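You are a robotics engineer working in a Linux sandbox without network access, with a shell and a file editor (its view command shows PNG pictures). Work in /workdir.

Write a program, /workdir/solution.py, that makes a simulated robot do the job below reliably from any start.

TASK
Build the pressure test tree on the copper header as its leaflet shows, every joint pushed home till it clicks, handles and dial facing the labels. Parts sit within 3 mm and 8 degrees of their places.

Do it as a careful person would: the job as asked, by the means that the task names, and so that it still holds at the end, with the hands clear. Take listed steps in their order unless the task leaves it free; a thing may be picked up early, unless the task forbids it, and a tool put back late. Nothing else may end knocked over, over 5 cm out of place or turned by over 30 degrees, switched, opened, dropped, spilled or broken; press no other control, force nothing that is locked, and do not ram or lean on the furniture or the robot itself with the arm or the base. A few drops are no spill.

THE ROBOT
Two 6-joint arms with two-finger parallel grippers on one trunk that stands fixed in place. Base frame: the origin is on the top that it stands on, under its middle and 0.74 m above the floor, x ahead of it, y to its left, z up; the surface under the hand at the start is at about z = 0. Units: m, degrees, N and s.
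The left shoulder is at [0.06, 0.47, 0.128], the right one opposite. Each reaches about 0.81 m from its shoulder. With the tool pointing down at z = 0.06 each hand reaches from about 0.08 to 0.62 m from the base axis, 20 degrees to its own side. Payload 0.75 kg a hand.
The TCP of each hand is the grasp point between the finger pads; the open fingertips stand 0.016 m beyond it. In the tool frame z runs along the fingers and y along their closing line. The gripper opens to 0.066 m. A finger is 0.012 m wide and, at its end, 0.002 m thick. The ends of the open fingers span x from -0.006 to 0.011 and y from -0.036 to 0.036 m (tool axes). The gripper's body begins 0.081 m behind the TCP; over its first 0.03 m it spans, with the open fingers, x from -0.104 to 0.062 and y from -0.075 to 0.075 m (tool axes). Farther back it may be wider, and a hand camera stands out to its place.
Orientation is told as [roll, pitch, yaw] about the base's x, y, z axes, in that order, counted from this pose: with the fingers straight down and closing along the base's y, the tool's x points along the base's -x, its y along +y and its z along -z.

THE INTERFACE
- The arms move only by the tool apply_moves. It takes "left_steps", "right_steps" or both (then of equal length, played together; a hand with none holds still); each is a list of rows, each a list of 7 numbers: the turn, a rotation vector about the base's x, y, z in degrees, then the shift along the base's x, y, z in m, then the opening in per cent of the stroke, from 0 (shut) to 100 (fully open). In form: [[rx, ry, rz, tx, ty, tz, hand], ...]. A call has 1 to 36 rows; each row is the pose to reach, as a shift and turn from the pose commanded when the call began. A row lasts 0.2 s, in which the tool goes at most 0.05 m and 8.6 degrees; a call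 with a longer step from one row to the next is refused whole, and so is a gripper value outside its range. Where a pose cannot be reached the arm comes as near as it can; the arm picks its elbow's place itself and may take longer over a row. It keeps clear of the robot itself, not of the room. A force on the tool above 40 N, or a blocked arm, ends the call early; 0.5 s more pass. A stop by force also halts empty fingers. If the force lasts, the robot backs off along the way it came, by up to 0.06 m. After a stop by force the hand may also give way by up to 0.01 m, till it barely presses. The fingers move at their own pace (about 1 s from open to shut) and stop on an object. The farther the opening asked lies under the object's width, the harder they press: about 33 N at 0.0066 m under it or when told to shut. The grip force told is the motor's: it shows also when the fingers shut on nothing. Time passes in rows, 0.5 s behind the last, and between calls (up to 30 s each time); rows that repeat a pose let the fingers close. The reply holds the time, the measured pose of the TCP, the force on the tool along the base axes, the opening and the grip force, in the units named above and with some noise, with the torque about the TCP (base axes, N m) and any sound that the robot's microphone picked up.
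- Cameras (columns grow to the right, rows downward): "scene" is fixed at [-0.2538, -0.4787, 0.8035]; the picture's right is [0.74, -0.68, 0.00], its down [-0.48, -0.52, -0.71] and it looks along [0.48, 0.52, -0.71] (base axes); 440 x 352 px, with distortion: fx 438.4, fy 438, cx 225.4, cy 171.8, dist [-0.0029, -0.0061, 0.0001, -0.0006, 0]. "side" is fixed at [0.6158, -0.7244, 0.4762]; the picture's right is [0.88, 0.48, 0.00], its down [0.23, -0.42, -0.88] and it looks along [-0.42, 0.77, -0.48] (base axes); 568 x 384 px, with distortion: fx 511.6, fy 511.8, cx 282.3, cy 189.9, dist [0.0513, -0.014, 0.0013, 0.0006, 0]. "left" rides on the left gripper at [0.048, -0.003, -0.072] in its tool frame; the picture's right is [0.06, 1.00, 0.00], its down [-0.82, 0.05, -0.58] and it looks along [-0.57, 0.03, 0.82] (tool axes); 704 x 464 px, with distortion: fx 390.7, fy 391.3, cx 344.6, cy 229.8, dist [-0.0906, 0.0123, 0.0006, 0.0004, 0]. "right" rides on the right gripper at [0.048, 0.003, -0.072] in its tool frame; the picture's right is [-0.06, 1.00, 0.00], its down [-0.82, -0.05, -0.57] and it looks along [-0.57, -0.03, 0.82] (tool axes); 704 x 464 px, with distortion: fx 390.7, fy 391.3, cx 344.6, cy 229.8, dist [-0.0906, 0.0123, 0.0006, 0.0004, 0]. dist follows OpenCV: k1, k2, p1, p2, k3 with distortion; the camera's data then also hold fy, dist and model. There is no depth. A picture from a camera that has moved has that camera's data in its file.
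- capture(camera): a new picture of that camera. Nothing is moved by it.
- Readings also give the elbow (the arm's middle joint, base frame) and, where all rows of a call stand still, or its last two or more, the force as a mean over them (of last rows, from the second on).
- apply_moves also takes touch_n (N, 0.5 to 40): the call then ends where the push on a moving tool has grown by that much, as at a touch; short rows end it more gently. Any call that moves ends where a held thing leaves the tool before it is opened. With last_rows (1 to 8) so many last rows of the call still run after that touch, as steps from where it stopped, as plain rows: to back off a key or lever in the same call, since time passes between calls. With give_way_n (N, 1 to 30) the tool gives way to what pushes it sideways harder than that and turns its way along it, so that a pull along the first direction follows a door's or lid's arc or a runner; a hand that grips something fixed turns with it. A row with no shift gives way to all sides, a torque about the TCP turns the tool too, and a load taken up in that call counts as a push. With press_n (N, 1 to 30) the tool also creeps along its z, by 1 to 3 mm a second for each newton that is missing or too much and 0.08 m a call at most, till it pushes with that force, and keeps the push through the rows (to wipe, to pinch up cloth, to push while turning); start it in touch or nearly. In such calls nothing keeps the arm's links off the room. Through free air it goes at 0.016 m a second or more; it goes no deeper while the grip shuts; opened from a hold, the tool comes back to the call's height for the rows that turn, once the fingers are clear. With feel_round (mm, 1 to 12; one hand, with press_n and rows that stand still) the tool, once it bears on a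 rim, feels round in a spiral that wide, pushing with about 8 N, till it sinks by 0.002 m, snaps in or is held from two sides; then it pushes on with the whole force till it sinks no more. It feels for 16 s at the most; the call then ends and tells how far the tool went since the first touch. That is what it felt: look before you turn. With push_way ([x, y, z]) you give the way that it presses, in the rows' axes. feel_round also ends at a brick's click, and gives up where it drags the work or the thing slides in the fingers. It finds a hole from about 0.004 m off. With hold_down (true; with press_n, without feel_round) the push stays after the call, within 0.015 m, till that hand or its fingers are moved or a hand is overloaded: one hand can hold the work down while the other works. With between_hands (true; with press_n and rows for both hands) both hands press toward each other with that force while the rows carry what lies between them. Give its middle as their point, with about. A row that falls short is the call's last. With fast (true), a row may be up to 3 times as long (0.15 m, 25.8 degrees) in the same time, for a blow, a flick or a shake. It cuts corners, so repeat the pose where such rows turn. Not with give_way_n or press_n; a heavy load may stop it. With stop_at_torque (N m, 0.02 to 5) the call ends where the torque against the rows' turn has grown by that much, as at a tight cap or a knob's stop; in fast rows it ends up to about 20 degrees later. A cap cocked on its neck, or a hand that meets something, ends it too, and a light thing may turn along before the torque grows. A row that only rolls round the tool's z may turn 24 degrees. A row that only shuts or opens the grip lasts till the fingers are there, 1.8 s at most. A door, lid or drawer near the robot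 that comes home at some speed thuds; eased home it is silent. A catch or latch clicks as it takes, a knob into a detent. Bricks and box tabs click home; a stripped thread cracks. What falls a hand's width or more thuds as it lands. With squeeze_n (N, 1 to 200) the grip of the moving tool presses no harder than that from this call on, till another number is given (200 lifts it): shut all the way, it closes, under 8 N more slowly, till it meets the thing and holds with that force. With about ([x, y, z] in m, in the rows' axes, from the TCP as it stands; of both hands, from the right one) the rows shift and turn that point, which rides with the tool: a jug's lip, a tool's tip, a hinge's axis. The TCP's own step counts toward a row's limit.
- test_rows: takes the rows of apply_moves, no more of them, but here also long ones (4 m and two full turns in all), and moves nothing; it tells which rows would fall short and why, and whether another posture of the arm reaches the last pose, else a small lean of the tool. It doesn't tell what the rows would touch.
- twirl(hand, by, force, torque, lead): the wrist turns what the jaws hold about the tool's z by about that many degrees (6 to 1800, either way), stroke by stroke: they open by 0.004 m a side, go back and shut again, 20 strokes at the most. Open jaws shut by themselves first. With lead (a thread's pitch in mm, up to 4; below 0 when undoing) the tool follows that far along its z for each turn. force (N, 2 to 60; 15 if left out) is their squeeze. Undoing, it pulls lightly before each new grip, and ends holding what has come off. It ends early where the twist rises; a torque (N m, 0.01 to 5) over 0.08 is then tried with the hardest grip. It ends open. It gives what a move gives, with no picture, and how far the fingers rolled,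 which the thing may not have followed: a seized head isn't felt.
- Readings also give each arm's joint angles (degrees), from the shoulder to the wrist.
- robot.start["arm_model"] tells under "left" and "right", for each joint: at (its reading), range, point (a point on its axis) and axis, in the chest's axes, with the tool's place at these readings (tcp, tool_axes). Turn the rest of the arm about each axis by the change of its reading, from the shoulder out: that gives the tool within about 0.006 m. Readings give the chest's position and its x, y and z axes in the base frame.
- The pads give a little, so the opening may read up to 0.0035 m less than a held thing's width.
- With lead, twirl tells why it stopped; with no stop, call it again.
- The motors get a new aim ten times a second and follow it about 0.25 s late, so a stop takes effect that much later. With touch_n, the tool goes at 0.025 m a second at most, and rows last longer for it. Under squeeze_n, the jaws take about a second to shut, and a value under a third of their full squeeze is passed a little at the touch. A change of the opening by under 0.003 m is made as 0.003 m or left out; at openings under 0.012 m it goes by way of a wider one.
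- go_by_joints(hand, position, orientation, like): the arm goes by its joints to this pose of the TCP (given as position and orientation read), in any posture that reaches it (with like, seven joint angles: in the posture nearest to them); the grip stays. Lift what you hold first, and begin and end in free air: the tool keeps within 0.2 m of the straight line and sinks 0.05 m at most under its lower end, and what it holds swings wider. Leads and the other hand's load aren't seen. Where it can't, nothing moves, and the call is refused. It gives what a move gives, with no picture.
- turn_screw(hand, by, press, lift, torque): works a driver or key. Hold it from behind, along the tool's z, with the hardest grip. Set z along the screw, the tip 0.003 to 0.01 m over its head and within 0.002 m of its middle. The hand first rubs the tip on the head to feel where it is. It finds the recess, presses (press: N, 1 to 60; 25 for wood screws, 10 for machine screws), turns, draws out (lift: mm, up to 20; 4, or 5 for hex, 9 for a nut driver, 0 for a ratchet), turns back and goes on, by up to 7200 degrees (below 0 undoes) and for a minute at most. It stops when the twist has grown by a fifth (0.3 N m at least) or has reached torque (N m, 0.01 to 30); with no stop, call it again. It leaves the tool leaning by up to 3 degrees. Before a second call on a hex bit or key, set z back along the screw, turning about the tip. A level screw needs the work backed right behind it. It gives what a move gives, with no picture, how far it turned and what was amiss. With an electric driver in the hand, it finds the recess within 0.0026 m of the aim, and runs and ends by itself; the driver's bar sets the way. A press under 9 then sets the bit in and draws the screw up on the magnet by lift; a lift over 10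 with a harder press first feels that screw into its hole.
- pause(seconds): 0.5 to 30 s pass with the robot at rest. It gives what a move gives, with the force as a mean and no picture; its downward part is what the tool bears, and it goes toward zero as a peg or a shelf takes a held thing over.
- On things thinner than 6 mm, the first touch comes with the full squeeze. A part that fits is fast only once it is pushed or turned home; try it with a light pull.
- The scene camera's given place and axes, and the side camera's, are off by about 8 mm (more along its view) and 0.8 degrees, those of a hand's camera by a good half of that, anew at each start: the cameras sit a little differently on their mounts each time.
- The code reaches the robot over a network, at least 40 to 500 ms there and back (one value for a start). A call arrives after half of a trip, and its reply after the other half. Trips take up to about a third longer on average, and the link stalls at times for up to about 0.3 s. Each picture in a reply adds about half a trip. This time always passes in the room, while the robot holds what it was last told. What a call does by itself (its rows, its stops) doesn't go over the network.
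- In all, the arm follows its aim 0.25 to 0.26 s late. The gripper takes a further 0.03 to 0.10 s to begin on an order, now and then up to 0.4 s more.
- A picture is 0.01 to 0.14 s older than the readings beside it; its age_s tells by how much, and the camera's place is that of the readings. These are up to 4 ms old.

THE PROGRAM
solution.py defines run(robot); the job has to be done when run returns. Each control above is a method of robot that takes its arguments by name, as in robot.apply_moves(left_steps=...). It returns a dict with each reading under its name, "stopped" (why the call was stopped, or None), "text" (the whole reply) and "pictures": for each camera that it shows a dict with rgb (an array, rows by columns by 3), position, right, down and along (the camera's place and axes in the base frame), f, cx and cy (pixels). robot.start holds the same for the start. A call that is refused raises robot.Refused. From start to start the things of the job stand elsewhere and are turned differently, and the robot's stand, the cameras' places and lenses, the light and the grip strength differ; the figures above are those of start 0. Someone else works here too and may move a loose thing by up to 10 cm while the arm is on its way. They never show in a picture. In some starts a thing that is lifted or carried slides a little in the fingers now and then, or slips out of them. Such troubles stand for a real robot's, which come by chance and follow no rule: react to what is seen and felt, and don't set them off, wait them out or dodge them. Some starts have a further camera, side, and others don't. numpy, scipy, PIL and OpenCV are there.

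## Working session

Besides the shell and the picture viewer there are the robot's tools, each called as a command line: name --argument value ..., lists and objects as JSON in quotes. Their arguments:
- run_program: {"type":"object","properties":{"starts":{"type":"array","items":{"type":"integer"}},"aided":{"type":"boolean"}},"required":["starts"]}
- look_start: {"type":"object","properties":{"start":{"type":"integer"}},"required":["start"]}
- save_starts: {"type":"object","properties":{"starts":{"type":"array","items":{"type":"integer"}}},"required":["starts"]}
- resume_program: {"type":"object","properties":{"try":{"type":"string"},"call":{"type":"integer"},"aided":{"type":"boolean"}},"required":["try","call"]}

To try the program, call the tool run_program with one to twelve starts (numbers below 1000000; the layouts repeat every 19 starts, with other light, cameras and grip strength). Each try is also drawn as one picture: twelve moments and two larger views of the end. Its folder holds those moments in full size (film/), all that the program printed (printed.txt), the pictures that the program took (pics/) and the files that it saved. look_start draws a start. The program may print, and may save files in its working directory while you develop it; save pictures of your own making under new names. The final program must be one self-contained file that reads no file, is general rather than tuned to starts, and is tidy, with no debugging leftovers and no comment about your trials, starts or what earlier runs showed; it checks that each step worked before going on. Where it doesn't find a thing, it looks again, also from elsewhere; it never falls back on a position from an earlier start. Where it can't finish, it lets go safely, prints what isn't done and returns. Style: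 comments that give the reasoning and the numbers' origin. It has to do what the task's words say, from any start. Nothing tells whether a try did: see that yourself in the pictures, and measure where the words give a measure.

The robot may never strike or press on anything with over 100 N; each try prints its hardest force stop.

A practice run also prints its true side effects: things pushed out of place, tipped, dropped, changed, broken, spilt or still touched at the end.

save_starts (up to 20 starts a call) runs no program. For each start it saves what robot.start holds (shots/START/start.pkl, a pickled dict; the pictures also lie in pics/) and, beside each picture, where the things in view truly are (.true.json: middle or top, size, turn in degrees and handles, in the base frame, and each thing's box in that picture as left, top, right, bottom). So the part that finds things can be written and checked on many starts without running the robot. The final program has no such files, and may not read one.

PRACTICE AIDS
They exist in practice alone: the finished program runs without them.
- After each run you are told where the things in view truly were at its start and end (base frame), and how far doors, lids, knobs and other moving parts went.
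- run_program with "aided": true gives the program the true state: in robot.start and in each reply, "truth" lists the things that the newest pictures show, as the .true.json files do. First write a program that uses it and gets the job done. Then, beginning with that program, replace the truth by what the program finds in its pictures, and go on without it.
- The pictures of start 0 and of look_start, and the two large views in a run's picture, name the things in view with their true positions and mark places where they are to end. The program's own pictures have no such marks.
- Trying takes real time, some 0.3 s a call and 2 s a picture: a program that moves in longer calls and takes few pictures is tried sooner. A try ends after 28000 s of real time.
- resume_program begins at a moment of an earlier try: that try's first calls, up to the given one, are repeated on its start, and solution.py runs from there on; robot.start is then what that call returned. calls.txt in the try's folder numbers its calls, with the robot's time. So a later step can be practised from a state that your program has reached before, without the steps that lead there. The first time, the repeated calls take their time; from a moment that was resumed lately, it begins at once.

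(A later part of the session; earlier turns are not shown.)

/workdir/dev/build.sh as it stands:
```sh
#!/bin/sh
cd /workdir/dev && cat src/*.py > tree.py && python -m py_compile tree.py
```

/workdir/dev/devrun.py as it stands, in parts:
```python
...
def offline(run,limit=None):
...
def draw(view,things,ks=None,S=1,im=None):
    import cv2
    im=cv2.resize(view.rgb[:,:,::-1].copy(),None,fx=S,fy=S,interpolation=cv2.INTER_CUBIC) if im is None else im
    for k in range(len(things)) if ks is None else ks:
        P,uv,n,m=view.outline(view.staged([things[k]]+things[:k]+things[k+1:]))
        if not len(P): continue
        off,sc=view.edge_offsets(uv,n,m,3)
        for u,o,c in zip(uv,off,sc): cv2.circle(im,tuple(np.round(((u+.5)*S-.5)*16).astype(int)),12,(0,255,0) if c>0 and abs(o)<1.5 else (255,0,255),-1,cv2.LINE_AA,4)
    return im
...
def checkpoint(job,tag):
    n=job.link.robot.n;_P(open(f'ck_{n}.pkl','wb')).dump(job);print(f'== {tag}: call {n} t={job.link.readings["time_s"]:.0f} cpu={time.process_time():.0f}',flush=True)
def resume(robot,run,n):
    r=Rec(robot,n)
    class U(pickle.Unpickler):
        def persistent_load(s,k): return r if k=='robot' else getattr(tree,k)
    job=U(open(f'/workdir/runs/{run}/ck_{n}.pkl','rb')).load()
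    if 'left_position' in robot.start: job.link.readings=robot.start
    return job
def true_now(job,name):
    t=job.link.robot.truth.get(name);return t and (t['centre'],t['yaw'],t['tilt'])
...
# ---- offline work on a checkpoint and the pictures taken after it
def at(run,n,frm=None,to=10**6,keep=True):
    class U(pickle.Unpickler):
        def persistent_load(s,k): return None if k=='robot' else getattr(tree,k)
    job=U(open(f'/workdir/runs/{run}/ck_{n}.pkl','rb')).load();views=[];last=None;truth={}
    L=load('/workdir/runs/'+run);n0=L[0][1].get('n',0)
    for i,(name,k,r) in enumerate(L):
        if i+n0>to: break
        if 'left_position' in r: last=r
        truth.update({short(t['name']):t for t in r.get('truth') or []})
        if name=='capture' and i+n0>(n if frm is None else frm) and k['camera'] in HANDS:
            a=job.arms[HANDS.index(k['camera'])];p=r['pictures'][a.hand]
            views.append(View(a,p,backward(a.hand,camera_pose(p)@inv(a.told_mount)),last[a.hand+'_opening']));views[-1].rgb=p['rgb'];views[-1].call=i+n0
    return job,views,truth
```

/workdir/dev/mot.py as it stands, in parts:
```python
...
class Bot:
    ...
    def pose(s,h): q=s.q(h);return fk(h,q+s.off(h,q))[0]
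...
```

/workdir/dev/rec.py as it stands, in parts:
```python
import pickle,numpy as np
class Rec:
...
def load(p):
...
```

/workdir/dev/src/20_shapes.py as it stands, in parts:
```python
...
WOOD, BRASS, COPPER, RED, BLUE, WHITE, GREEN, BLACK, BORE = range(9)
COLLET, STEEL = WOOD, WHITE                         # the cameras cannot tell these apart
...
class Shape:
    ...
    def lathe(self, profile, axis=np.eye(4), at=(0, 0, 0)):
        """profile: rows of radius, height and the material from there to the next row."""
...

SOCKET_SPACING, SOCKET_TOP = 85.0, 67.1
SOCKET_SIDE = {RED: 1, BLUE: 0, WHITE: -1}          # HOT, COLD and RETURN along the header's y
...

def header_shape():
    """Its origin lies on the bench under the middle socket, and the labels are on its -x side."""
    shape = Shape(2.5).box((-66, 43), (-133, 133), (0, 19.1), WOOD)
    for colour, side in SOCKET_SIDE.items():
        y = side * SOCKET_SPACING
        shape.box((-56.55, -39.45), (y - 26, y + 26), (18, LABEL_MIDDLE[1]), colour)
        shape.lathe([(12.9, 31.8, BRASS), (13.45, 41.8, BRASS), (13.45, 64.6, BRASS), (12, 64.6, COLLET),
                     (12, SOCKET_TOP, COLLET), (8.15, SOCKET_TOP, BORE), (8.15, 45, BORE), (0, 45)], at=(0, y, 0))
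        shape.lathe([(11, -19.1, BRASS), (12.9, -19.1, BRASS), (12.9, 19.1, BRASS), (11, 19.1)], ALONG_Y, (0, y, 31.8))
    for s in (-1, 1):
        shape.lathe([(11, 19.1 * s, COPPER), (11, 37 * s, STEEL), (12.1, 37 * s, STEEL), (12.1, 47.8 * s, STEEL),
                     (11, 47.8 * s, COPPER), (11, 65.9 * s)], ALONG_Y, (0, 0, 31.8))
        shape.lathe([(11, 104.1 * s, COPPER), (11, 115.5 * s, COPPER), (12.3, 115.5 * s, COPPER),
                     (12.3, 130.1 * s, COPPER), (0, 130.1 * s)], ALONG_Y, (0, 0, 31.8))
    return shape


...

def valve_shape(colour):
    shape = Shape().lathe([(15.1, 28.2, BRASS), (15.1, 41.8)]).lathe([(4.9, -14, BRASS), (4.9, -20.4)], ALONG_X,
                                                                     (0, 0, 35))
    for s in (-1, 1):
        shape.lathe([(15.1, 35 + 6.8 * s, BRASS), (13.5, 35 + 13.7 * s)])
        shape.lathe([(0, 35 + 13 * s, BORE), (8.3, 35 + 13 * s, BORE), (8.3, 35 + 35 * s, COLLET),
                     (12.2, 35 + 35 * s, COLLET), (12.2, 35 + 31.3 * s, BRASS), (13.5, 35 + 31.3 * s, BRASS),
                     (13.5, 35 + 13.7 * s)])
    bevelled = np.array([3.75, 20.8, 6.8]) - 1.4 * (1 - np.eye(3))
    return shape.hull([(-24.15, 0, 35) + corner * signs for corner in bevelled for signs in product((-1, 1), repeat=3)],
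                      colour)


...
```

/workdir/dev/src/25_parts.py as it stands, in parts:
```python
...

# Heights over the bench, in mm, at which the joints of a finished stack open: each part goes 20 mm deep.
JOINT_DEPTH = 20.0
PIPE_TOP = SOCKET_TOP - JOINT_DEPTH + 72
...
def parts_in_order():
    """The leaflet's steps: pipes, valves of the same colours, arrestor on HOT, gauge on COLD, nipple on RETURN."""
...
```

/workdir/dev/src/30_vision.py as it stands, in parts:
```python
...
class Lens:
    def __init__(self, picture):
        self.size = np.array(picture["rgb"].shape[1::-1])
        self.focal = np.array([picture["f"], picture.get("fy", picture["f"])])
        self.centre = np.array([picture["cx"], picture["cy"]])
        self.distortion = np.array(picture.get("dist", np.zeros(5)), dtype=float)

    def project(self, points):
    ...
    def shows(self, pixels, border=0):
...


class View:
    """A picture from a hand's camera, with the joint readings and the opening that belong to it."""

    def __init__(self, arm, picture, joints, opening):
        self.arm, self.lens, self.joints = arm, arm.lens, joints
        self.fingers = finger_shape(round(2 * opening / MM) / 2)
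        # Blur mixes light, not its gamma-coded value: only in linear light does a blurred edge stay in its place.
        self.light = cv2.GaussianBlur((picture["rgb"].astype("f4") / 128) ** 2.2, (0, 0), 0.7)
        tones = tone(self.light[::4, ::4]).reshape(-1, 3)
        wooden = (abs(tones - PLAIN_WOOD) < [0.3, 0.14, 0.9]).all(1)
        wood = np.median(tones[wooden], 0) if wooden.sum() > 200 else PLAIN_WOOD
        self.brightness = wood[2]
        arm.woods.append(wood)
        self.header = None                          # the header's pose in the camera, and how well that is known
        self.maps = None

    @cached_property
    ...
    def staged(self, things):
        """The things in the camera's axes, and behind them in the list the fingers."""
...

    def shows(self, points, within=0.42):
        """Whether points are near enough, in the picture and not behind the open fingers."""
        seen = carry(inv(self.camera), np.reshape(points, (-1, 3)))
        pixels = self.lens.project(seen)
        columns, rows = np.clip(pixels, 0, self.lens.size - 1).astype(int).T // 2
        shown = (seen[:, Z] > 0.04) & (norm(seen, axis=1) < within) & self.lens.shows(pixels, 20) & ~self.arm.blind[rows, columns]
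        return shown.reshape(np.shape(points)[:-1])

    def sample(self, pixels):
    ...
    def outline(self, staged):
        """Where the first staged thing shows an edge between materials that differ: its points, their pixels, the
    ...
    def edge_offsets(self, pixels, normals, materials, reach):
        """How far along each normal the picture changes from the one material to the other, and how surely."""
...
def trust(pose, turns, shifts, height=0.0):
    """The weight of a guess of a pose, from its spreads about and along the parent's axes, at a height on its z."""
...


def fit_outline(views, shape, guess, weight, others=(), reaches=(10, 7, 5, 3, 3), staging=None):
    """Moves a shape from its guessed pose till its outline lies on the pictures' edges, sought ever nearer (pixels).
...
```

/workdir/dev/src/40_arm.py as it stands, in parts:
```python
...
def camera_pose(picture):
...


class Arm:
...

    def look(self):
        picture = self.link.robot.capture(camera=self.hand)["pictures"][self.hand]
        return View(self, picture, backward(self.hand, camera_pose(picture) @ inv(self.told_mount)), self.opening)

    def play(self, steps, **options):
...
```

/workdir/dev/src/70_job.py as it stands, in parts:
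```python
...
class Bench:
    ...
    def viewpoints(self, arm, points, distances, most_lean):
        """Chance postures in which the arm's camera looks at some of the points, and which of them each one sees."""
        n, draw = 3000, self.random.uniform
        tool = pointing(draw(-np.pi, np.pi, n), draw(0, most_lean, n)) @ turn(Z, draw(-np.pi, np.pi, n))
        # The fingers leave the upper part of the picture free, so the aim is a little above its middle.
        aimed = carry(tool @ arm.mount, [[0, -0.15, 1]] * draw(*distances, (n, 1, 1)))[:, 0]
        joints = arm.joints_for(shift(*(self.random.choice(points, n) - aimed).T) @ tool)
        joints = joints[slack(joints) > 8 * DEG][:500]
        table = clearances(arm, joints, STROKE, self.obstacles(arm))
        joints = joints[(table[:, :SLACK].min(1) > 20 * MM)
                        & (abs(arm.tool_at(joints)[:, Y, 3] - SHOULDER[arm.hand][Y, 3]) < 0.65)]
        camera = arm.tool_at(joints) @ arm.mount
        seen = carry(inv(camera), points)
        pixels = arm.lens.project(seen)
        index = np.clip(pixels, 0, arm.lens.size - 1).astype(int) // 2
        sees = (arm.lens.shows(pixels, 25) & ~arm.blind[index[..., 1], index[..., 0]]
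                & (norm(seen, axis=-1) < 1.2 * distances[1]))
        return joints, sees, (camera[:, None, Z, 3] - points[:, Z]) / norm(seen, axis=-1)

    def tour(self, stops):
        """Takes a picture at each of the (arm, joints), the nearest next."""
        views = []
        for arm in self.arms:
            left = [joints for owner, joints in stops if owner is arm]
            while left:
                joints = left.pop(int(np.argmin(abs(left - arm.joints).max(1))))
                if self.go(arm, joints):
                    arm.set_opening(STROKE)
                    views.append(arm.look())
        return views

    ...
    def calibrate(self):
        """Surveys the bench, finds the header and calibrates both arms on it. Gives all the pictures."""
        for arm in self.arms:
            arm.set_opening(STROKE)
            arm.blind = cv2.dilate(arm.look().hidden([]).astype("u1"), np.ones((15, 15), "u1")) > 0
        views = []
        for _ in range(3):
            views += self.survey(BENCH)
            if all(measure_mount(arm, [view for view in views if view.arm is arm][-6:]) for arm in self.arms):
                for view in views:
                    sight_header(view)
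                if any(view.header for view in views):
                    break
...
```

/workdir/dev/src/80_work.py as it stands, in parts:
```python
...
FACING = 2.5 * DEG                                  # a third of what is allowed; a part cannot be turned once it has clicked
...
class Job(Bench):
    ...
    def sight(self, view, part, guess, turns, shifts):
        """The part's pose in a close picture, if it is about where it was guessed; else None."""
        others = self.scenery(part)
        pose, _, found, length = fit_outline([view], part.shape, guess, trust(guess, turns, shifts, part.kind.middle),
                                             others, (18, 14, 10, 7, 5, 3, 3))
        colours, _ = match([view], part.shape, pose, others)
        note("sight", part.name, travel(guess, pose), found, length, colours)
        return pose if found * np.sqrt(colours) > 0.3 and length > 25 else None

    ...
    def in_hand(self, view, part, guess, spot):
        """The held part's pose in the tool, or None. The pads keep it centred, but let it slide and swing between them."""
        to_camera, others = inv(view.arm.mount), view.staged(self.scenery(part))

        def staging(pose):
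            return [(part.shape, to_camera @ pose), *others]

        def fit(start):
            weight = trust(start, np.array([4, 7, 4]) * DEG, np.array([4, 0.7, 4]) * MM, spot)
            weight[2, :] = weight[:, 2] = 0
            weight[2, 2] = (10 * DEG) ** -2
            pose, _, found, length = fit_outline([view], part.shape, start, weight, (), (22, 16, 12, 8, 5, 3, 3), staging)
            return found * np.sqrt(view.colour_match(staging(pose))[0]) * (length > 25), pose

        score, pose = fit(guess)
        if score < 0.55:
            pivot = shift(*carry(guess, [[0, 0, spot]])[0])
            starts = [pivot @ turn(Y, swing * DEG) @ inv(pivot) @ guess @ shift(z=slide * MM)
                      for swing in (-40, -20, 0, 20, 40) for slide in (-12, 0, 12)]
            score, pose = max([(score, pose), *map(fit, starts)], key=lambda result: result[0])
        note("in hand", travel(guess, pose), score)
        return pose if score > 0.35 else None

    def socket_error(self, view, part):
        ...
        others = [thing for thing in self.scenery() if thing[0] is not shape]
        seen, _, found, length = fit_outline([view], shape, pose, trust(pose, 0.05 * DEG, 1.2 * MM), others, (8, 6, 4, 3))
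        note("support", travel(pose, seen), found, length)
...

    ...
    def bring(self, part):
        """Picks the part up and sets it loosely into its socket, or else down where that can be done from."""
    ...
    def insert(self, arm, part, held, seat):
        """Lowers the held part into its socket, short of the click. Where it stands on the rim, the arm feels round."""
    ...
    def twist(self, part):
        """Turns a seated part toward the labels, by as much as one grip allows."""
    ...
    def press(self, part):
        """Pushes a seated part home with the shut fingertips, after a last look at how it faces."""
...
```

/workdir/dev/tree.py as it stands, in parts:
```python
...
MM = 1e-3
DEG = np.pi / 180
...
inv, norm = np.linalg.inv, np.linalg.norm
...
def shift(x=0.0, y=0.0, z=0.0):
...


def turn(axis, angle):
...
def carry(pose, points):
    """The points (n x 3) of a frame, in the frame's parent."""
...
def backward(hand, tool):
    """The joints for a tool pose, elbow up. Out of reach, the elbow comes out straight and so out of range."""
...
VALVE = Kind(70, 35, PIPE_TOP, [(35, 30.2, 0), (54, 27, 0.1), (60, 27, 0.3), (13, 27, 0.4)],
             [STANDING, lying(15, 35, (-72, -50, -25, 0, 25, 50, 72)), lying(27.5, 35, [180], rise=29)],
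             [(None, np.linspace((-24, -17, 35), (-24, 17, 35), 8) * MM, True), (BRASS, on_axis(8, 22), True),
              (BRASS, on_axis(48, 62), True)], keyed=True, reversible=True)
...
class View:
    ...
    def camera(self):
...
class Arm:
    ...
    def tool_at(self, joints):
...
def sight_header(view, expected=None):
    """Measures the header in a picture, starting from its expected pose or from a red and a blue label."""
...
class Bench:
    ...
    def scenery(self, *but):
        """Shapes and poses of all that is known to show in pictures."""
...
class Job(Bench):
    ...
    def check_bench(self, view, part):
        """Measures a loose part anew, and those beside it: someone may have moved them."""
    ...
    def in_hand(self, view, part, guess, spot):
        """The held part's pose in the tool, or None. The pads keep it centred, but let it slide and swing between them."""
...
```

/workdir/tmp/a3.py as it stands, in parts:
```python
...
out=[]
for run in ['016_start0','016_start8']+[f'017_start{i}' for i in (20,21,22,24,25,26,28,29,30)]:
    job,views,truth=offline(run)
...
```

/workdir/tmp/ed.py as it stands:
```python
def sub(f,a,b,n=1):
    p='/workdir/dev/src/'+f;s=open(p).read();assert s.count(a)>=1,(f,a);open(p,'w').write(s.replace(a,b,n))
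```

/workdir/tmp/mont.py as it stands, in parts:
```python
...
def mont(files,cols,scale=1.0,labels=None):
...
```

View /workdir/tmp/m.png

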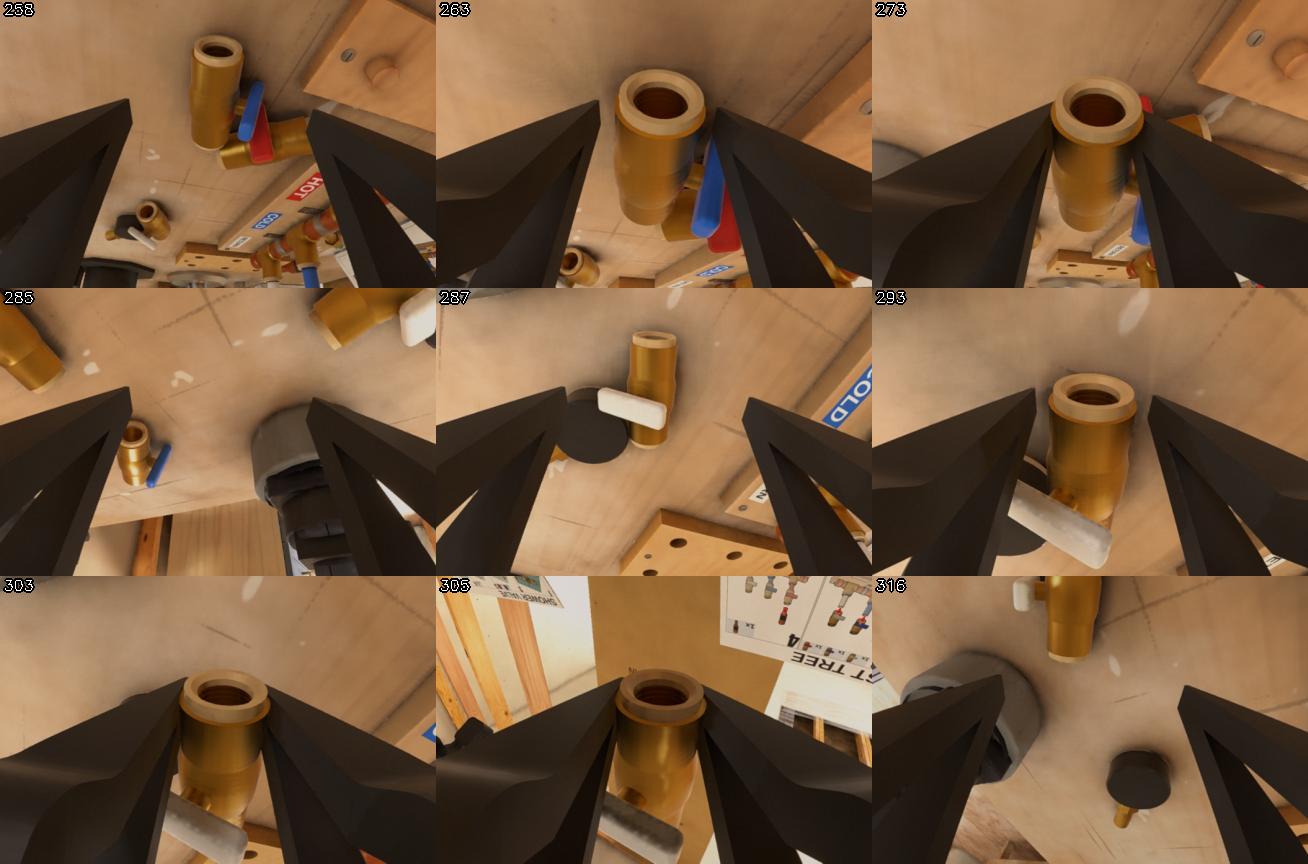

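```bash
cd /workdir; cat > tmp/a4.py <<'E'
import sys; sys.path[:0]=['/workdir/dev','/workdir/tmp']
from devrun import *
from mont import mont
job,views,truth=at('020_start0',255)
V={v.call:v for v in views};ims=[]
L=load('runs/020_start0')
def tool(call,arm):
    job.link.readings=L[call-255][2];return arm.tool
for p,yaw,cs,shut,hs,spot in ((job.parts[4],18,(258,263),268,(273,),.053),(job.parts[5],-158,(287,293),298,(303,305),.016)):
    if np.cos(np.radians(yaw+90)-np.arctan2(p.pose[1,2],p.pose[0,2]))<0: p.pose=p.pose@shift(z=.07)@turn(X,np.pi)
    for c in cs: p.pose=job.check_bench(V[c],p)
    ims.append(draw(V[c],[(p.shape,p.pose)]+job.scenery(p),[0],2)[100:900,400:1050])
    arm=V[c].arm;held=inv(tool(shut,arm))@p.pose;held=shift(y=-carry(held,[[0,0,spot]])[0,Y])@held
    for c in hs:
        tree.Job.in_hand.__defaults__
        h=job.in_hand(V[c],p,held,spot);held=held if h is None else h
        ims.append(draw(V[c],[(p.shape,arm.tool_at(V[c].joints)@held)]+job.scenery(p),[0],2)[100:900,400:1050])
cv2.imwrite('tmp/m.png',mont(ims,3,.75))
E
export OMP_NUM_THREADS=1; python tmp/a4.py
```

```text
sight red valve [0.1 0.2 -0.2 0.2 0.3 -0.2] 0.89 139 0.87
sight blue valve [0.3 -0.2 -0.4 -0.2 -0.4 -0.6] 0.71 281 0.90
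sight blue valve [-0.1 -0.1 0.1 -0.2 -0.1 0.6] 0.47 218 0.83
in hand [-0.1 0.2 -1.1 -0.5 1.7 0.2] 0.34
sight gauge [0.4 0.4 0.1 -0.4 0.4 -0.8] 0.57 95 0.39
sight white valve [0.1 0.1 0.0 0.2 -0.1 -0.8] 0.70 242 0.90
sight white valve [-0.3 -0.2 0.0 -0.1 0.1 0.0] 0.51 185 0.79
in hand [1.2 1.0 -0.5 -1.6 0.7 -0.8] 0.35
in hand [-0.3 -2.4 0.5 -2.1 0.2 2.2] 0.35
```

View /workdir/tmp/m.png

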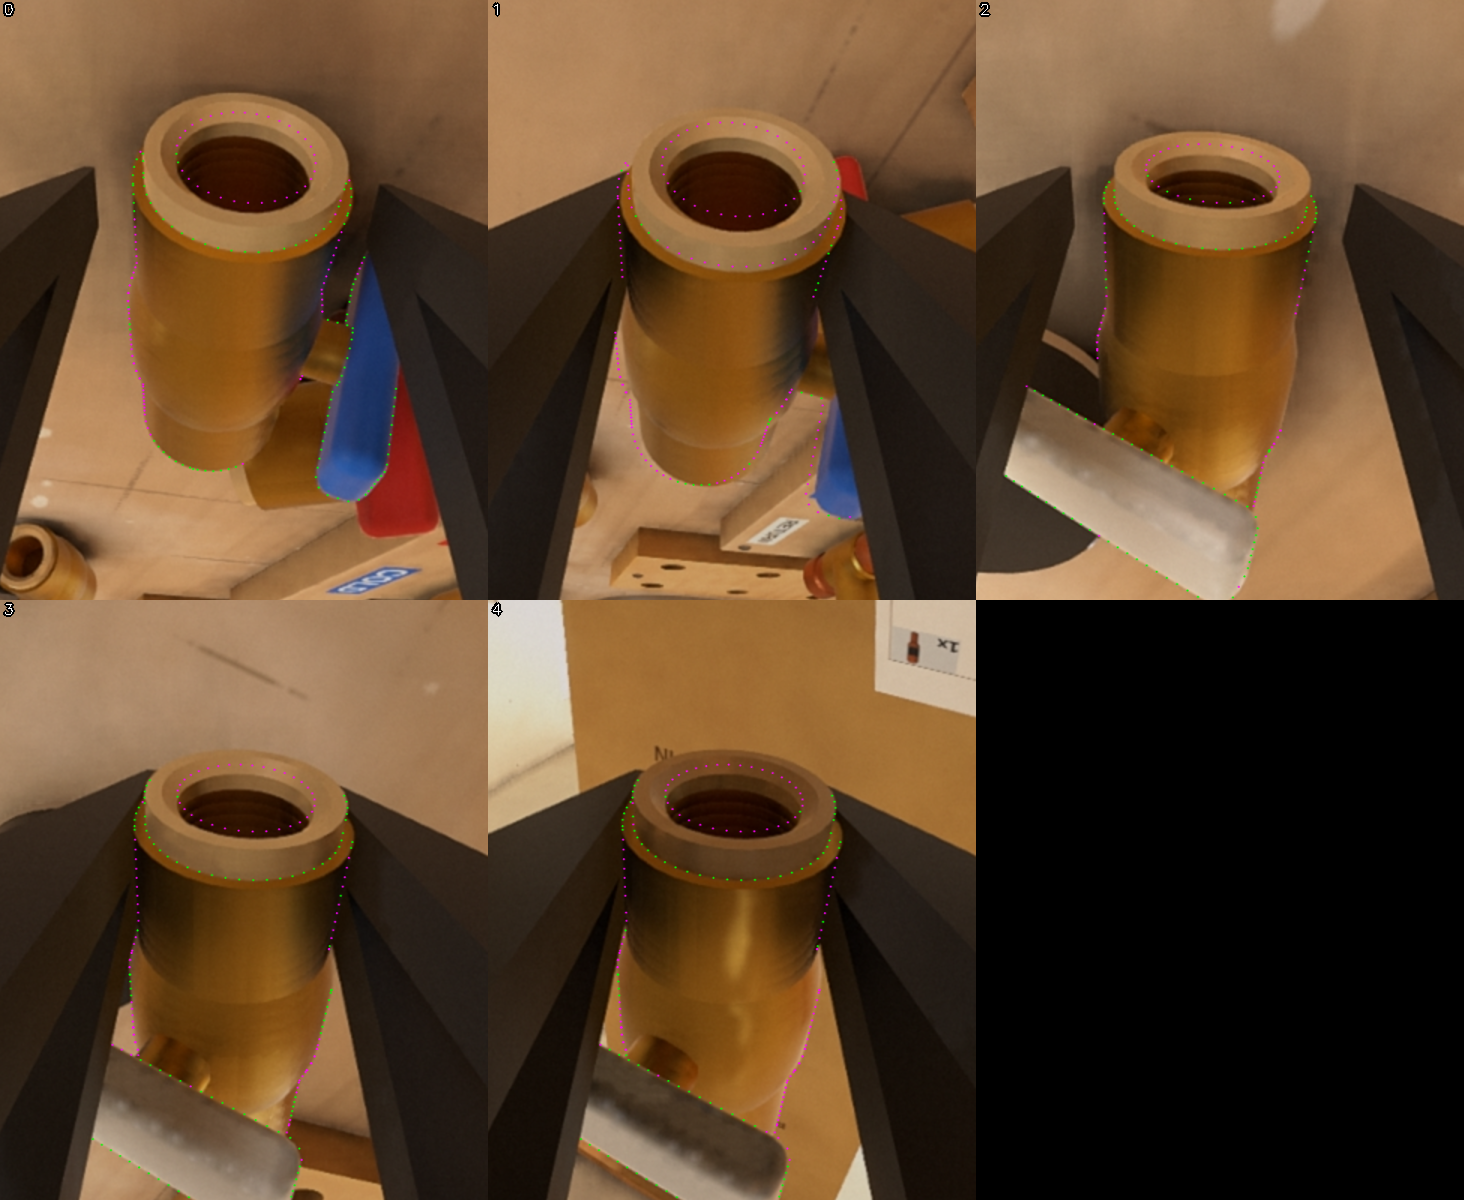

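```bash
cd /workdir; python - <<'E'
import sys;sys.path.insert(0,'tmp')
from ed import sub
sub('30_vision.py','''    def __init__(self, picture):
        self.size = np.array(picture["rgb"].shape[1::-1])
        self.focal = np.array([picture["f"], picture.get("fy", picture["f"])])
        self.centre = np.array([picture["cx"], picture["cy"]])
''','''    def __init__(self, picture, shrink=1):
        self.size = np.array(picture["rgb"].shape[1::-1]) // shrink
        self.focal = np.array([picture["f"], picture.get("fy", picture["f"])]) / shrink
        self.centre = (np.array([picture["cx"], picture["cy"]]) + 0.5) / shrink - 0.5
''')
sub('30_vision.py','''    """A picture from a hand's camera, with the joint readings and the opening that belong to it."""

    def __init__(self, arm, picture, joints, opening):
        self.arm, self.lens, self.joints = arm, arm.lens, joints
''','''    """A picture from a hand's camera, with the joint readings and the opening that belong to it.

    A close one is taken at half size: in full detail, round metal mirrors its surroundings all along its outline.
    """

    def __init__(self, arm, picture, joints, opening, close=False):
        self.arm, self.lens, self.joints = arm, Lens(picture, 1 + close), joints
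''')
sub('30_vision.py','''        self.light = cv2.GaussianBlur((picture["rgb"].astype("f4") / 128) ** 2.2, (0, 0), 0.7)
''','''        light = cv2.resize((picture["rgb"].astype("f4") / 128) ** 2.2, self.lens.size, interpolation=cv2.INTER_AREA)
        self.light = cv2.GaussianBlur(light, (0, 0), 0.7)
''')
sub('30_vision.py','''        pixels = self.lens.project(seen)
        columns, rows = np.clip(pixels, 0, self.lens.size - 1).astype(int).T // 2
        shown = (seen[:, Z] > 0.04) & (norm(seen, axis=1) < within) & self.lens.shows(pixels, 20) & ~self.arm.blind[rows, columns]
        return shown.reshape(np.shape(points)[:-1])
''','''        return (self.arm.in_sight(seen) & (norm(seen, axis=1) < within)).reshape(np.shape(points)[:-1])
''')
sub('40_arm.py','''    def look(self):
        picture = self.link.robot.capture(camera=self.hand)["pictures"][self.hand]
        return View(self, picture, backward(self.hand, camera_pose(picture) @ inv(self.told_mount)), self.opening)
''','''    def look(self, close=True):
        picture = self.link.robot.capture(camera=self.hand)["pictures"][self.hand]
        joints = backward(self.hand, camera_pose(picture) @ inv(self.told_mount))
        return View(self, picture, joints, self.opening, close)

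    def in_sight(self, seen):
        """Whether points in the camera's axes are well inside its picture and not behind the open fingers."""
        pixels = self.lens.project(seen)
        index = np.clip(pixels, 0, self.lens.size - 1).astype(int) // 2
        return (seen[..., Z] > 0.04) & self.lens.shows(pixels, 20) & ~self.blind[index[..., 1], index[..., 0]]
''')
sub('70_job.py','''        pixels = arm.lens.project(seen)
        index = np.clip(pixels, 0, arm.lens.size - 1).astype(int) // 2
        sees = (arm.lens.shows(pixels, 25) & ~arm.blind[index[..., 1], index[..., 0]]
                & (norm(seen, axis=-1) < 1.2 * distances[1]))
''','''        sees = arm.in_sight(seen) & (norm(seen, axis=-1) < 1.2 * distances[1])
''')
sub('70_job.py',"views.append(arm.look())","views.append(arm.look(close=False))")
sub('70_job.py',"arm.look().hidden","arm.look(close=False).hidden")
sub('80_work.py',"others, (18, 14, 10, 7, 5, 3, 3))","others, (10, 8, 6, 4, 3, 3))")
sub('80_work.py',"(), (22, 16, 12, 8, 5, 3, 3), staging)","(), (12, 9, 6, 4, 3, 3), staging)")
sub('80_work.py',"others, (8, 6, 4, 3))","others, (5, 4, 3, 3))")
sub('20_shapes.py','''def valve_shape(colour):''','''def valve_shape(colour,rb=8.3,d=3.7,c=1.3):''')
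sub('20_shapes.py','''(8.3, 35 + 13 * s, BORE), (8.3, 35 + 35 * s, COLLET),''','''(rb, 35 + 13 * s, BORE), (rb, 35 + (35-d) * s, COLLET), (rb, 35 + (35-c) * s, COLLET), (rb+c, 35 + 35 * s, COLLET),''')
E
dev/build.sh
sed -i 's/def at(run,n,frm=None,to=10\*\*6,keep=True):/def at(run,n,frm=None,to=10**6,close=False):/; s/last\[a.hand+._opening.\]));views\[-1\].rgb=p\[.rgb.\];views\[-1\].call/last[a.hand+"_opening"],close));views[-1].rgb=p["rgb"];views[-1].call/' dev/devrun.py
python - <<'E'
s=open('/workdir/dev/devrun.py').read()
s=s.replace("im=cv2.resize(view.rgb[:,:,::-1].copy(),None,fx=S,fy=S,interpolation=cv2.INTER_CUBIC) if im is None else im","im=cv2.resize(view.rgb[:,:,::-1].copy(),None,fx=S,fy=S,interpolation=cv2.INTER_CUBIC) if im is None else im;S=S*view.rgb.shape[1]/view.lens.size[0]")
open('/workdir/dev/devrun.py','w').write(s)
E
cat > tmp/a5.py <<'E'
import sys; sys.path[:0]=['/workdir/dev','/workdir/tmp']
from devrun import *
job,views,truth=at('020_start0',255)
V={v.call:v for v in views}
tree.note=lambda *a:None
data=[]
for p,cs in ((job.parts[4],(258,263)),(job.parts[5],(287,293))):
    for c in cs:
        p.pose=job.check_bench(V[c],p);data.append((V[c],p,p.pose))
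from scipy.optimize import minimize
def f(x):
    tot=0
    for v,p,pose in data:
        sh=valve_shape(p.stack,*x)
        q,_,found,n=fit_outline([v],sh,pose,trust(pose,1*DEG,1*MM,.035),job.scenery(p),(6,4,3))
        P,uv,nn,m=v.outline(v.staged([(sh,q)]+job.scenery(p)));k=(m==BORE).any(0)
        off,sc=v.edge_offsets(uv[k],nn[k],m[:,k],6);tot+=np.minimum(abs(off),3).mean()
    return tot/len(data)
r=minimize(f,[8.3,3.7,1.3],method='Nelder-Mead',options=dict(maxfev=70,initial_simplex=[[8.3,3.7,1.3],[8,3.7,1.3],[8.3,3.2,1.3],[8.3,3.7,1.7]]));print(r.x,r.fun)
E
export OMP_NUM_THREADS=1; python tmp/a5.py
```

```text
Traceback (most recent call last):
  File "/workdir/tmp/a5.py", line 19, in <module>
    r=minimize(f,[8.3,3.7,1.3],method='Nelder-Mead',options=dict(maxfev=70,initial_simplex=[[8.3,3.7,1.3],[8,3.7,1.3],[8.3,3.2,1.3],[8.3,3.7,1.7]]));print(r.x,r.fun)
  File "/workdir/tmp/a5.py", line 17, in f
    off,sc=v.edge_offsets(uv[k],nn[k],m[:,k],6);tot+=np.minimum(abs(off),3).mean()
           ~~~~~~~~~~~~~~^^^^^^^^^^^^^^^^^^^^^^
  File "/workdir/dev/tree.py", line 587, in edge_offsets
    profile = sum(self.sample(across + side * sideways) for side in (-1.2, 0, 1.2)) / 3
              ~~~^^^^^^^^^^^^^^^^^^^^^^^^^^^^^^^^^^^^^^^^^^^^^^^^^^^^^^^^^^^^^^^^^^
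  File "/workdir/dev/tree.py", line 587, in <genexpr>
    profile = sum(self.sample(across + side * sideways) for side in (-1.2, 0, 1.2)) / 3
                  ~~~~~~~~~~~^^^^^^^^^^^^^^^^^^^^^^^^^^
  File "/workdir/dev/tree.py", line 532, in sample
    return cv2.remap(self.light, pixels.astype("f4"), None, cv2.INTER_LINEAR, borderMode=cv2.BORDER_REPLICATE)
           ~~~~~~~~~^^^^^^^^^^^^^^^^^^^^^^^^^^^^^^^^^^^^^^^^^^^^^^^^^^^^^^^^^^^^^^^^^^^^^^^^^^^^^^^^^^^^^^^^^^
cv2.error: OpenCV(4.12.0) /io/opencv/modules/imgproc/src/imgwarp.cpp:1703: error: (-215:Assertion failed) !_map1.empty() in function 'remap'
```

```bash
cd /workdir; sed -i 's/        off,sc=v.edge_offsets(uv\[k\]/        if not k.any(): continue\n        off,sc=v.edge_offsets(uv[k]/' tmp/a5.py; export OMP_NUM_THREADS=1; python tmp/a5.py
```

```text
[8.38 3.87 1.47] 0.21508248196301533
```

```bash
cd /workdir; python - <<'E'
import sys;sys.path.insert(0,'tmp')
from ed import sub
sub('20_shapes.py','''def valve_shape(colour,rb=8.3,d=3.7,c=1.3):''','''def valve_shape(colour):''')
sub('20_shapes.py','''        shape.lathe([(15.1, 35 + 6.8 * s, BRASS), (13.5, 35 + 13.7 * s)])
        shape.lathe([(0, 35 + 13 * s, BORE), (rb, 35 + 13 * s, BORE), (rb, 35 + (35-d) * s, COLLET), (rb, 35 + (35-c) * s, COLLET), (rb+c, 35 + 35 * s, COLLET),
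                     (12.2, 35 + 35 * s, COLLET), (12.2, 35 + 31.3 * s, BRASS), (13.5, 35 + 31.3 * s, BRASS),
                     (13.5, 35 + 13.7 * s)])
''','''        shape.lathe([(15.1, 35 + 6.8 * s, BRASS), (13.5, 35 + 13.7 * s)])
        shape.lathe(socket(35 + 35 * s, s) + [(13.5, 35 + 13.7 * s)])
''')
sub('20_shapes.py','''def header_shape():''','''def socket(top, way=1, d=3.75, c=1.5):
    """The profile of a push-fit socket from the bottom of its bore out, over the chamfered collet, to the brass."""
    return [(r, top - way * depth, material) for r, depth, material in (
        (0, 22, BORE), (8.35, 22, BORE), (8.35, d, COLLET), (8.35, c, COLLET), (8.35+c, 0, COLLET), (12.2, 0, COLLET),
        (12.2, d, BRASS), (13.5, d, BRASS))]


def header_shape(top=SOCKET_TOP,d=3.75,c=1.5):''')
sub('20_shapes.py','''        shape.lathe([(12.9, 31.8, BRASS), (13.45, 41.8, BRASS), (13.45, 64.6, BRASS), (12, 64.6, COLLET),
                     (12, SOCKET_TOP, COLLET), (8.15, SOCKET_TOP, BORE), (8.15, 45, BORE), (0, 45)], at=(0, y, 0))
''','''        shape.lathe(socket(top,1,d,c) + [(13.5, 41.8, BRASS), (12.9, 31.8)], at=(0, y, 0))
''')
E
dev/build.sh; cat > tmp/a6.py <<'E'
import sys; sys.path[:0]=['/workdir/dev','/workdir/tmp']
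from devrun import *
job,views,truth=offline('016_start0')
views=views[-20:]
for v in views: sight_header(v,job.header)
views=[v for v in views if v.header][::2];print(len(views))
from scipy.optimize import minimize
def f(x):
    tot=[];sh=header_shape(*x)
    for v in views:
        P,uv,nn,m=v.outline([(sh,v.header[0]),(v.fingers,inv(v.arm.mount))]);k=P[:,2]>.06
        if not k.any(): continue
        off,sc=v.edge_offsets(uv[k],nn[k],m[:,k],4);tot+=list(np.minimum(abs(off[sc>0]),1.5)**2)
    return np.mean(tot)
r=minimize(f,[67.1,3.75,1.5],method='Nelder-Mead',options=dict(maxfev=80,initial_simplex=[[67.1,3.75,1.5],[68,3.75,1.5],[67.1,3,1.5],[67.1,3.7,1.]]));print(r.x,r.fun,f([67.1,3.75,1.5]),f([68.3,3.75,1.5]),f([68,3.75,1.5]))
E
export OMP_NUM_THREADS=1; python tmp/a6.py
```

```text
10
[67.99  1.93  1.5 ] 0.5335054572097256 1.0750447459516956 0.6948667050481586 0.7531724648654186
```

```bash
cd /workdir; cat >> tmp/a6.py <<'E'
def sock(top,way,d,c):
    return [(r, top - way * depth, material) for r, depth, material in ((0, 22, BORE), (8.35, 22, BORE), (8.35, d[0], COLLET), (8.35, c, COLLET), (8.35+c, 0, COLLET), (d[2], 0, COLLET),(d[2], d[1], BRASS), (13.5, d[1], BRASS))]
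tree.socket=sock
g=lambda x:f([x[0],x[1:4],x[4]])
x0=np.array([68,3.,3.5,12.2,1.5])
r=minimize(g,x0,method='Nelder-Mead',options=dict(maxfev=150,initial_simplex=np.r_[[x0],x0-.5*np.eye(5)]));print(r.x,r.fun)
from mont import mont
sh=header_shape(68,(3.75,3.75,12.2),1.5);ims=[]
for v in views[:6]:
    u=v.lens.project(carry(v.header[0],[[0,0,.065]]))[0]
    im=draw(v,[(sh,v.camera@v.header[0])],[0],6);ims.append(cv2.getRectSubPix(im,(420,420),tuple(map(float,u*6))))
cv2.imwrite('tmp/m.png',mont(ims,3,1))
E
sed -i 's/^r=minimize(f,/#/' tmp/a6.py; export OMP_NUM_THREADS=1; python tmp/a6.py
```

```text
10
[68.18  2.24  3.39 11.92  1.7 ] 0.48902425444913794
```

View /workdir/tmp/m.png

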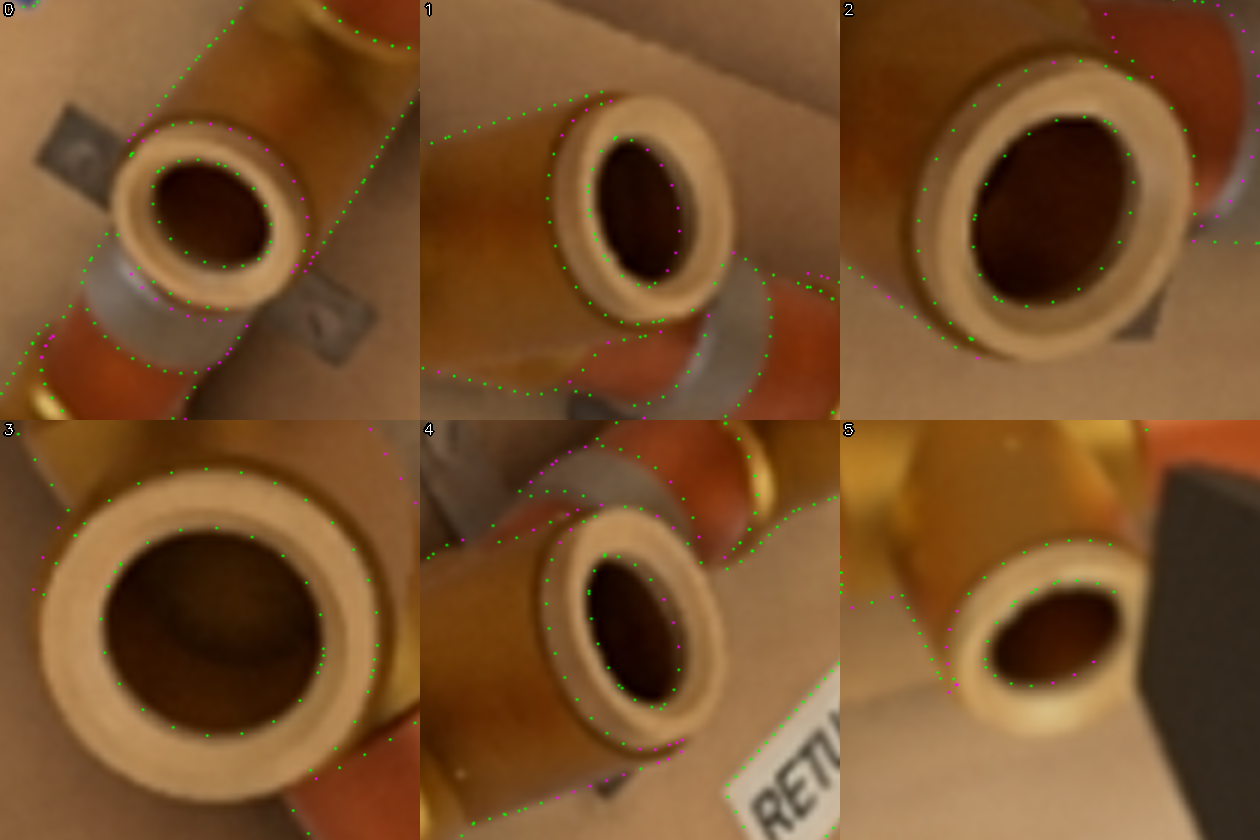

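```bash
cd /workdir; python - <<'E'
import sys;sys.path.insert(0,'tmp')
from ed import sub
sub('20_shapes.py','def socket(top, way=1, d=3.75, c=1.5):','def socket(top, way=1):')
sub('20_shapes.py','''(8.35, d, COLLET), (8.35, c, COLLET), (8.35+c, 0, COLLET), (12.2, 0, COLLET),
        (12.2, d, BRASS), (13.5, d, BRASS))]''','''(8.35, 3.5, COLLET), (8.35, 1.5, COLLET), (9.85, 0, COLLET), (12.1, 0, COLLET),
        (12.1, 3.6, BRASS), (13.5, 3.6, BRASS))]''')
sub('20_shapes.py','def header_shape(top=SOCKET_TOP,d=3.75,c=1.5):','def header_shape():')
sub('20_shapes.py','socket(top,1,d,c)','socket(SOCKET_TOP)')
sub('20_shapes.py','85.0, 67.1','85.0, 68.2')
sub('25_parts.py','each part goes 20 mm deep.\nJOINT_DEPTH = 20.0','each part goes 21 mm deep.\nJOINT_DEPTH = 21.0')
E
dev/build.sh; cat > tmp/a4.py <<'E'
import sys; sys.path[:0]=['/workdir/dev','/workdir/tmp']
from devrun import *
from mont import mont
job,views,truth=at('020_start0',255,close=True)
for p,q in zip(job.parts,parts_in_order()): p.shape=q.shape
V={v.call:v for v in views};ims=[]
L=load('runs/020_start0')
def tool(call,arm):
    job.link.readings=L[call-255][2];return arm.tool
for p,yaw,cs,shut,hs,spot in ((job.parts[4],18,(258,263),268,(273,),.053),(job.parts[5],-158,(287,293),298,(303,305),.016)):
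    if np.cos(np.radians(yaw+90)-np.arctan2(p.pose[1,2],p.pose[0,2]))<0: p.pose=p.pose@shift(z=.07)@turn(X,np.pi)
    for c in cs: p.pose=job.check_bench(V[c],p)
    ims.append(draw(V[c],[(p.shape,p.pose)]+job.scenery(p),[0],2)[100:900,400:1050])
    arm=V[c].arm;held=inv(tool(shut,arm))@p.pose;held=shift(y=-carry(held,[[0,0,spot]])[0,Y])@held
    for c in hs:
        h=job.in_hand(V[c],p,held,spot);held=held if h is None else h
        ims.append(draw(V[c],[(p.shape,arm.tool_at(V[c].joints)@held)]+job.scenery(p),[0],2)[100:900,400:1050])
cv2.imwrite('tmp/m.png',mont(ims,5,.6))
E
export OMP_NUM_THREADS=1; python tmp/a4.py
```

```text
sight red valve [-0.0 -0.2 -0.0 0.5 -0.0 -0.6] 0.92 141 0.83
sight blue valve [0.8 -0.2 -0.2 -0.1 -0.4 -1.0] 0.81 291 0.90
sight blue valve [-0.7 0.2 0.1 -0.0 -0.3 0.9] 0.74 224 0.82
in hand [0.1 0.3 -1.0 -0.5 1.5 0.3] 0.56
sight gauge [0.1 0.4 0.2 -0.4 0.8 -0.8] 0.67 87 0.37
sight white valve [0.6 0.2 0.2 -0.0 0.1 -0.4] 0.87 231 0.87
sight white valve [-1.0 -0.4 -0.1 0.2 -0.4 -0.6] 0.68 181 0.80
in hand [1.0 1.2 -0.5 -1.4 0.7 -1.1] 0.52
in hand [0.7 0.9 1.2 0.2 0.0 -0.2] 0.48
```

View /workdir/tmp/m.png

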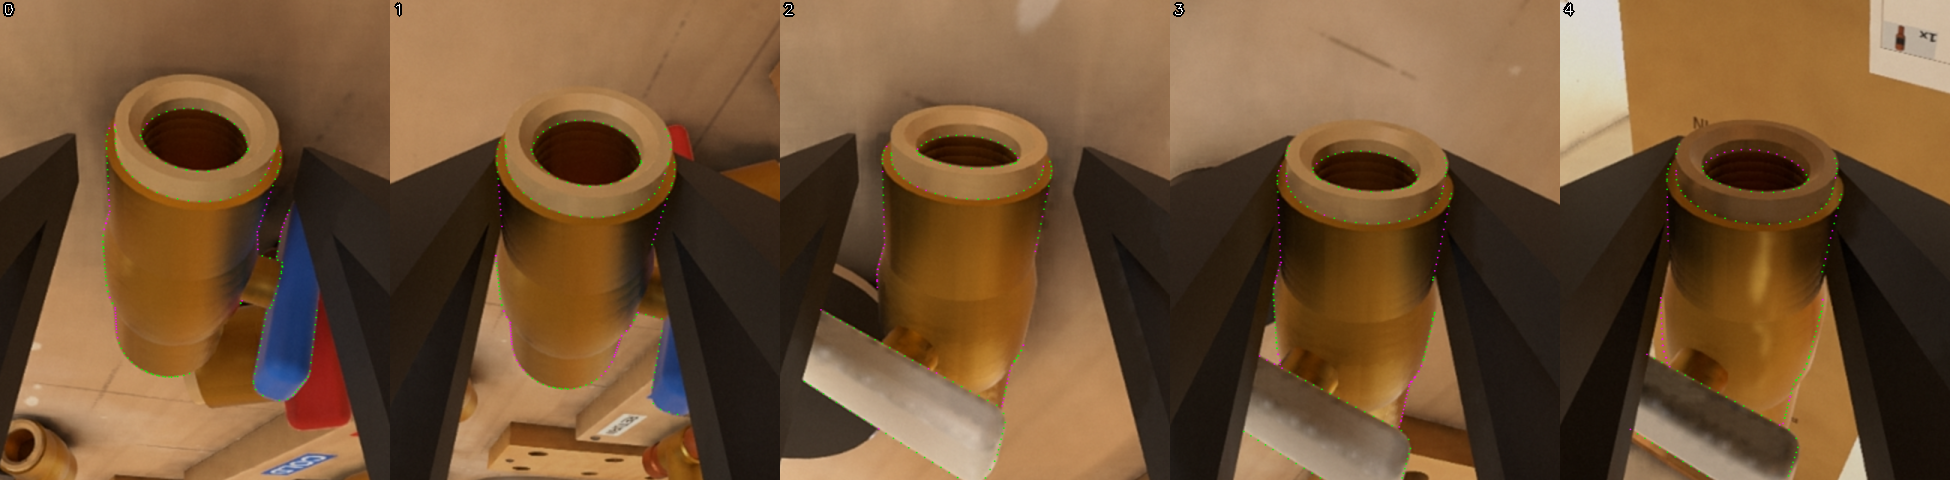

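```bash
cd /workdir; python - <<'E'
import sys;sys.path.insert(0,'tmp')
from ed import sub
sub('80_work.py',"if score < 0.55:","if score < 0.5:")
sub('80_work.py',"return pose if score > 0.35 else None","return pose if score > 0.28 else None")
s=open('dev/devrun.py').read()
s=s.replace("    if 'left_position' in robot.start: job.link.readings=robot.start\n","    if 'left_position' in robot.start: job.link.readings=robot.start\n    fresh(job)\n")
s=s.replace("def resume(","""def fresh(job):
    for p,q in zip(job.parts,parts_in_order()):
        p.shape,p.probes=q.shape,q.probes
        for k,v in vars(q).items(): p.__dict__.setdefault(k,v)
def resume(""")
s=s.replace("views=[];last=None;truth={}\n","views=[];last=None;truth={};fresh(job)\n")
open('dev/devrun.py','w').write(s)
E
dev/build.sh; cat > solution.py <<'E'
import sys; sys.path.insert(0,'/workdir/dev')
from devrun import *
def run(robot):
    job=resume(robot,'020_start0',285)
    VALVE.reversible=False
    for p,yaw in ((job.parts[5],-158),):
        if np.cos(np.radians(yaw+90)-np.arctan2(p.pose[1,2],p.pose[0,2]))<0: p.pose=p.pose@shift(z=.07)@turn(X,np.pi)
        for _ in range(4):
            if p.pose is None or p.home: break
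            checkpoint(job,p.name)
            try: job.bring(p) if not p.seated else job.twist(p) if abs(job.yaw(p))>FACING else job.press(p)
            except Stuck as e: print(e)
            print(true_now(job,p.name))
    checkpoint(job,'end')
E
```

```text
(no output)
```

resume_program --try "020_start0" --call 285 --aided true

```text
start 0: the program ran to its end; ended at 674 s after 57 calls; force stops 0; side effects: none; picture: runs/021_start0/film.png
truly, at the start (base frame, m): red riser pipe middle [0.29, -0.192, 0.036], turned -90.0 degrees; red push-fit valve middle [0.185, 0.131, 0.017], turned 128.0 degrees; hammer arrestor middle [0.436, -0.226, 0.013], turned -33.0 degrees; blue riser pipe middle [0.22, -0.192, 0.036], turned -90.0 degrees; blue push-fit valve middle [0.146, 0.156, 0.017], turned 13.0 degrees; test gauge middle [0.09, -0.117, 0.011], turned 146.0 degrees; white riser pipe middle [0.36, -0.192, 0.036], turned -90.0 degrees; white push-fit valve middle [0.124, -0.061, 0.021], turned -158.0 degrees; air fill nipple middle [0.394, -0.055, 0.011], turned 58.0 degrees; pressure test tree leaflet middle [0.566, 0.058, 0.133], turned -88.0 degrees; shower trim plate middle [0.285, -0.48, 0.017], turned -90.0 degrees; shower lever middle [0.43, -0.488, 0.018], turned 180.0 degrees
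truly, at the end (base frame, m): red riser pipe middle [0.3, 0.085, 0.083], turned -85.0 degrees; red push-fit valve middle [0.185, 0.131, 0.017], turned 128.0 degrees; hammer arrestor middle [0.436, -0.226, 0.013], turned -33.0 degrees; blue riser pipe middle [0.3, 0.0, 0.083], turned -61.0 degrees; blue push-fit valve middle [0.088, -0.017, 0.022], turned 0.0 degrees; test gauge middle [0.09, -0.119, 0.011], turned 146.0 degrees; white riser pipe middle [0.3, -0.085, 0.083], turned -75.0 degrees; white push-fit valve middle [0.294, -0.085, 0.133], turned -89.0 degrees; air fill nipple middle [0.394, -0.055, 0.011], turned 58.0 degrees; pressure test tree leaflet middle [0.566, 0.058, 0.133], turned -88.0 degrees
== white valve: call 285 t=567 cpu=0
pick white valve left 0.66 [-6.0 3.6 16.0] 90.00 [82.3 38.4 72.1 1.8 70.9 17.3]
sight gauge [-0.1 0.6 0.3 -0.5 0.1 -0.7] 0.68 89 0.31
sight white valve [0.4 -0.8 -1.1 1.1 -1.3 -0.8] 0.70 241 0.74
sight white valve [1.0 0.7 1.2 -1.8 1.2 1.4] 0.38 186 0.80
at grasp [0.1 -0.2 0.1 0.1 0.5 -6.2] [0.8 -3.6 4.3]
grip 23.80 27.00
in hand [2.3 -1.5 -0.6 -4.5 0.5 0.8] 0.56
in hand [0.6 0.7 1.2 0.3 0.1 -0.2] 0.47
support [0.0 0.0 0.0 0.0 0.0 0.0] 0.00 0
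over rim [-0.6 0.1 -0.2 -1.1 -1.3 21.2] [-0.7 -0.3 -0.1]
entered [-0.0 -0.3 0.3 0.5 -0.0 13.0] [-0.1 0.0 0.6]
down [-0.5 -0.7 0.1 0.7 -0.3 5.1] [-0.2 1.9 7.5]
sight white valve [0.1 -0.0 -1.3 -0.1 0.4 5.9] 0.77 284 0.76
socket -0.14 0.36 7.64 -1.27
([0.293, -0.084, 0.141], -89.0, 2)
== white valve: call 320 t=632 cpu=4
sight white valve [-1.5 -0.2 2.7 -0.4 0.3 0.0] 0.80 217 0.64
socket -0.58 0.66 7.65 1.44
over top [-0.1 0.1 -0.0 -0.1 0.2 -0.8] [0.8 1.4 0.8]
   ! call 339 None heard snap
pushed True [[-1.0, -2.0, -1.0, -1.9], [-1.0, -2.0, 2.0, -9.5], [1.0, 2.0, 10.0, -10.5], [1.0, -1.0, 18.0, -12.1], [0.0, 1.0, 18.0, -18.0]] [-1.7 1.0 -0.1 0.7 -2.4 -18.0]
([0.294, -0.085, 0.133], -89.0, 1)
== end: call 342 t=674 cpu=5
```

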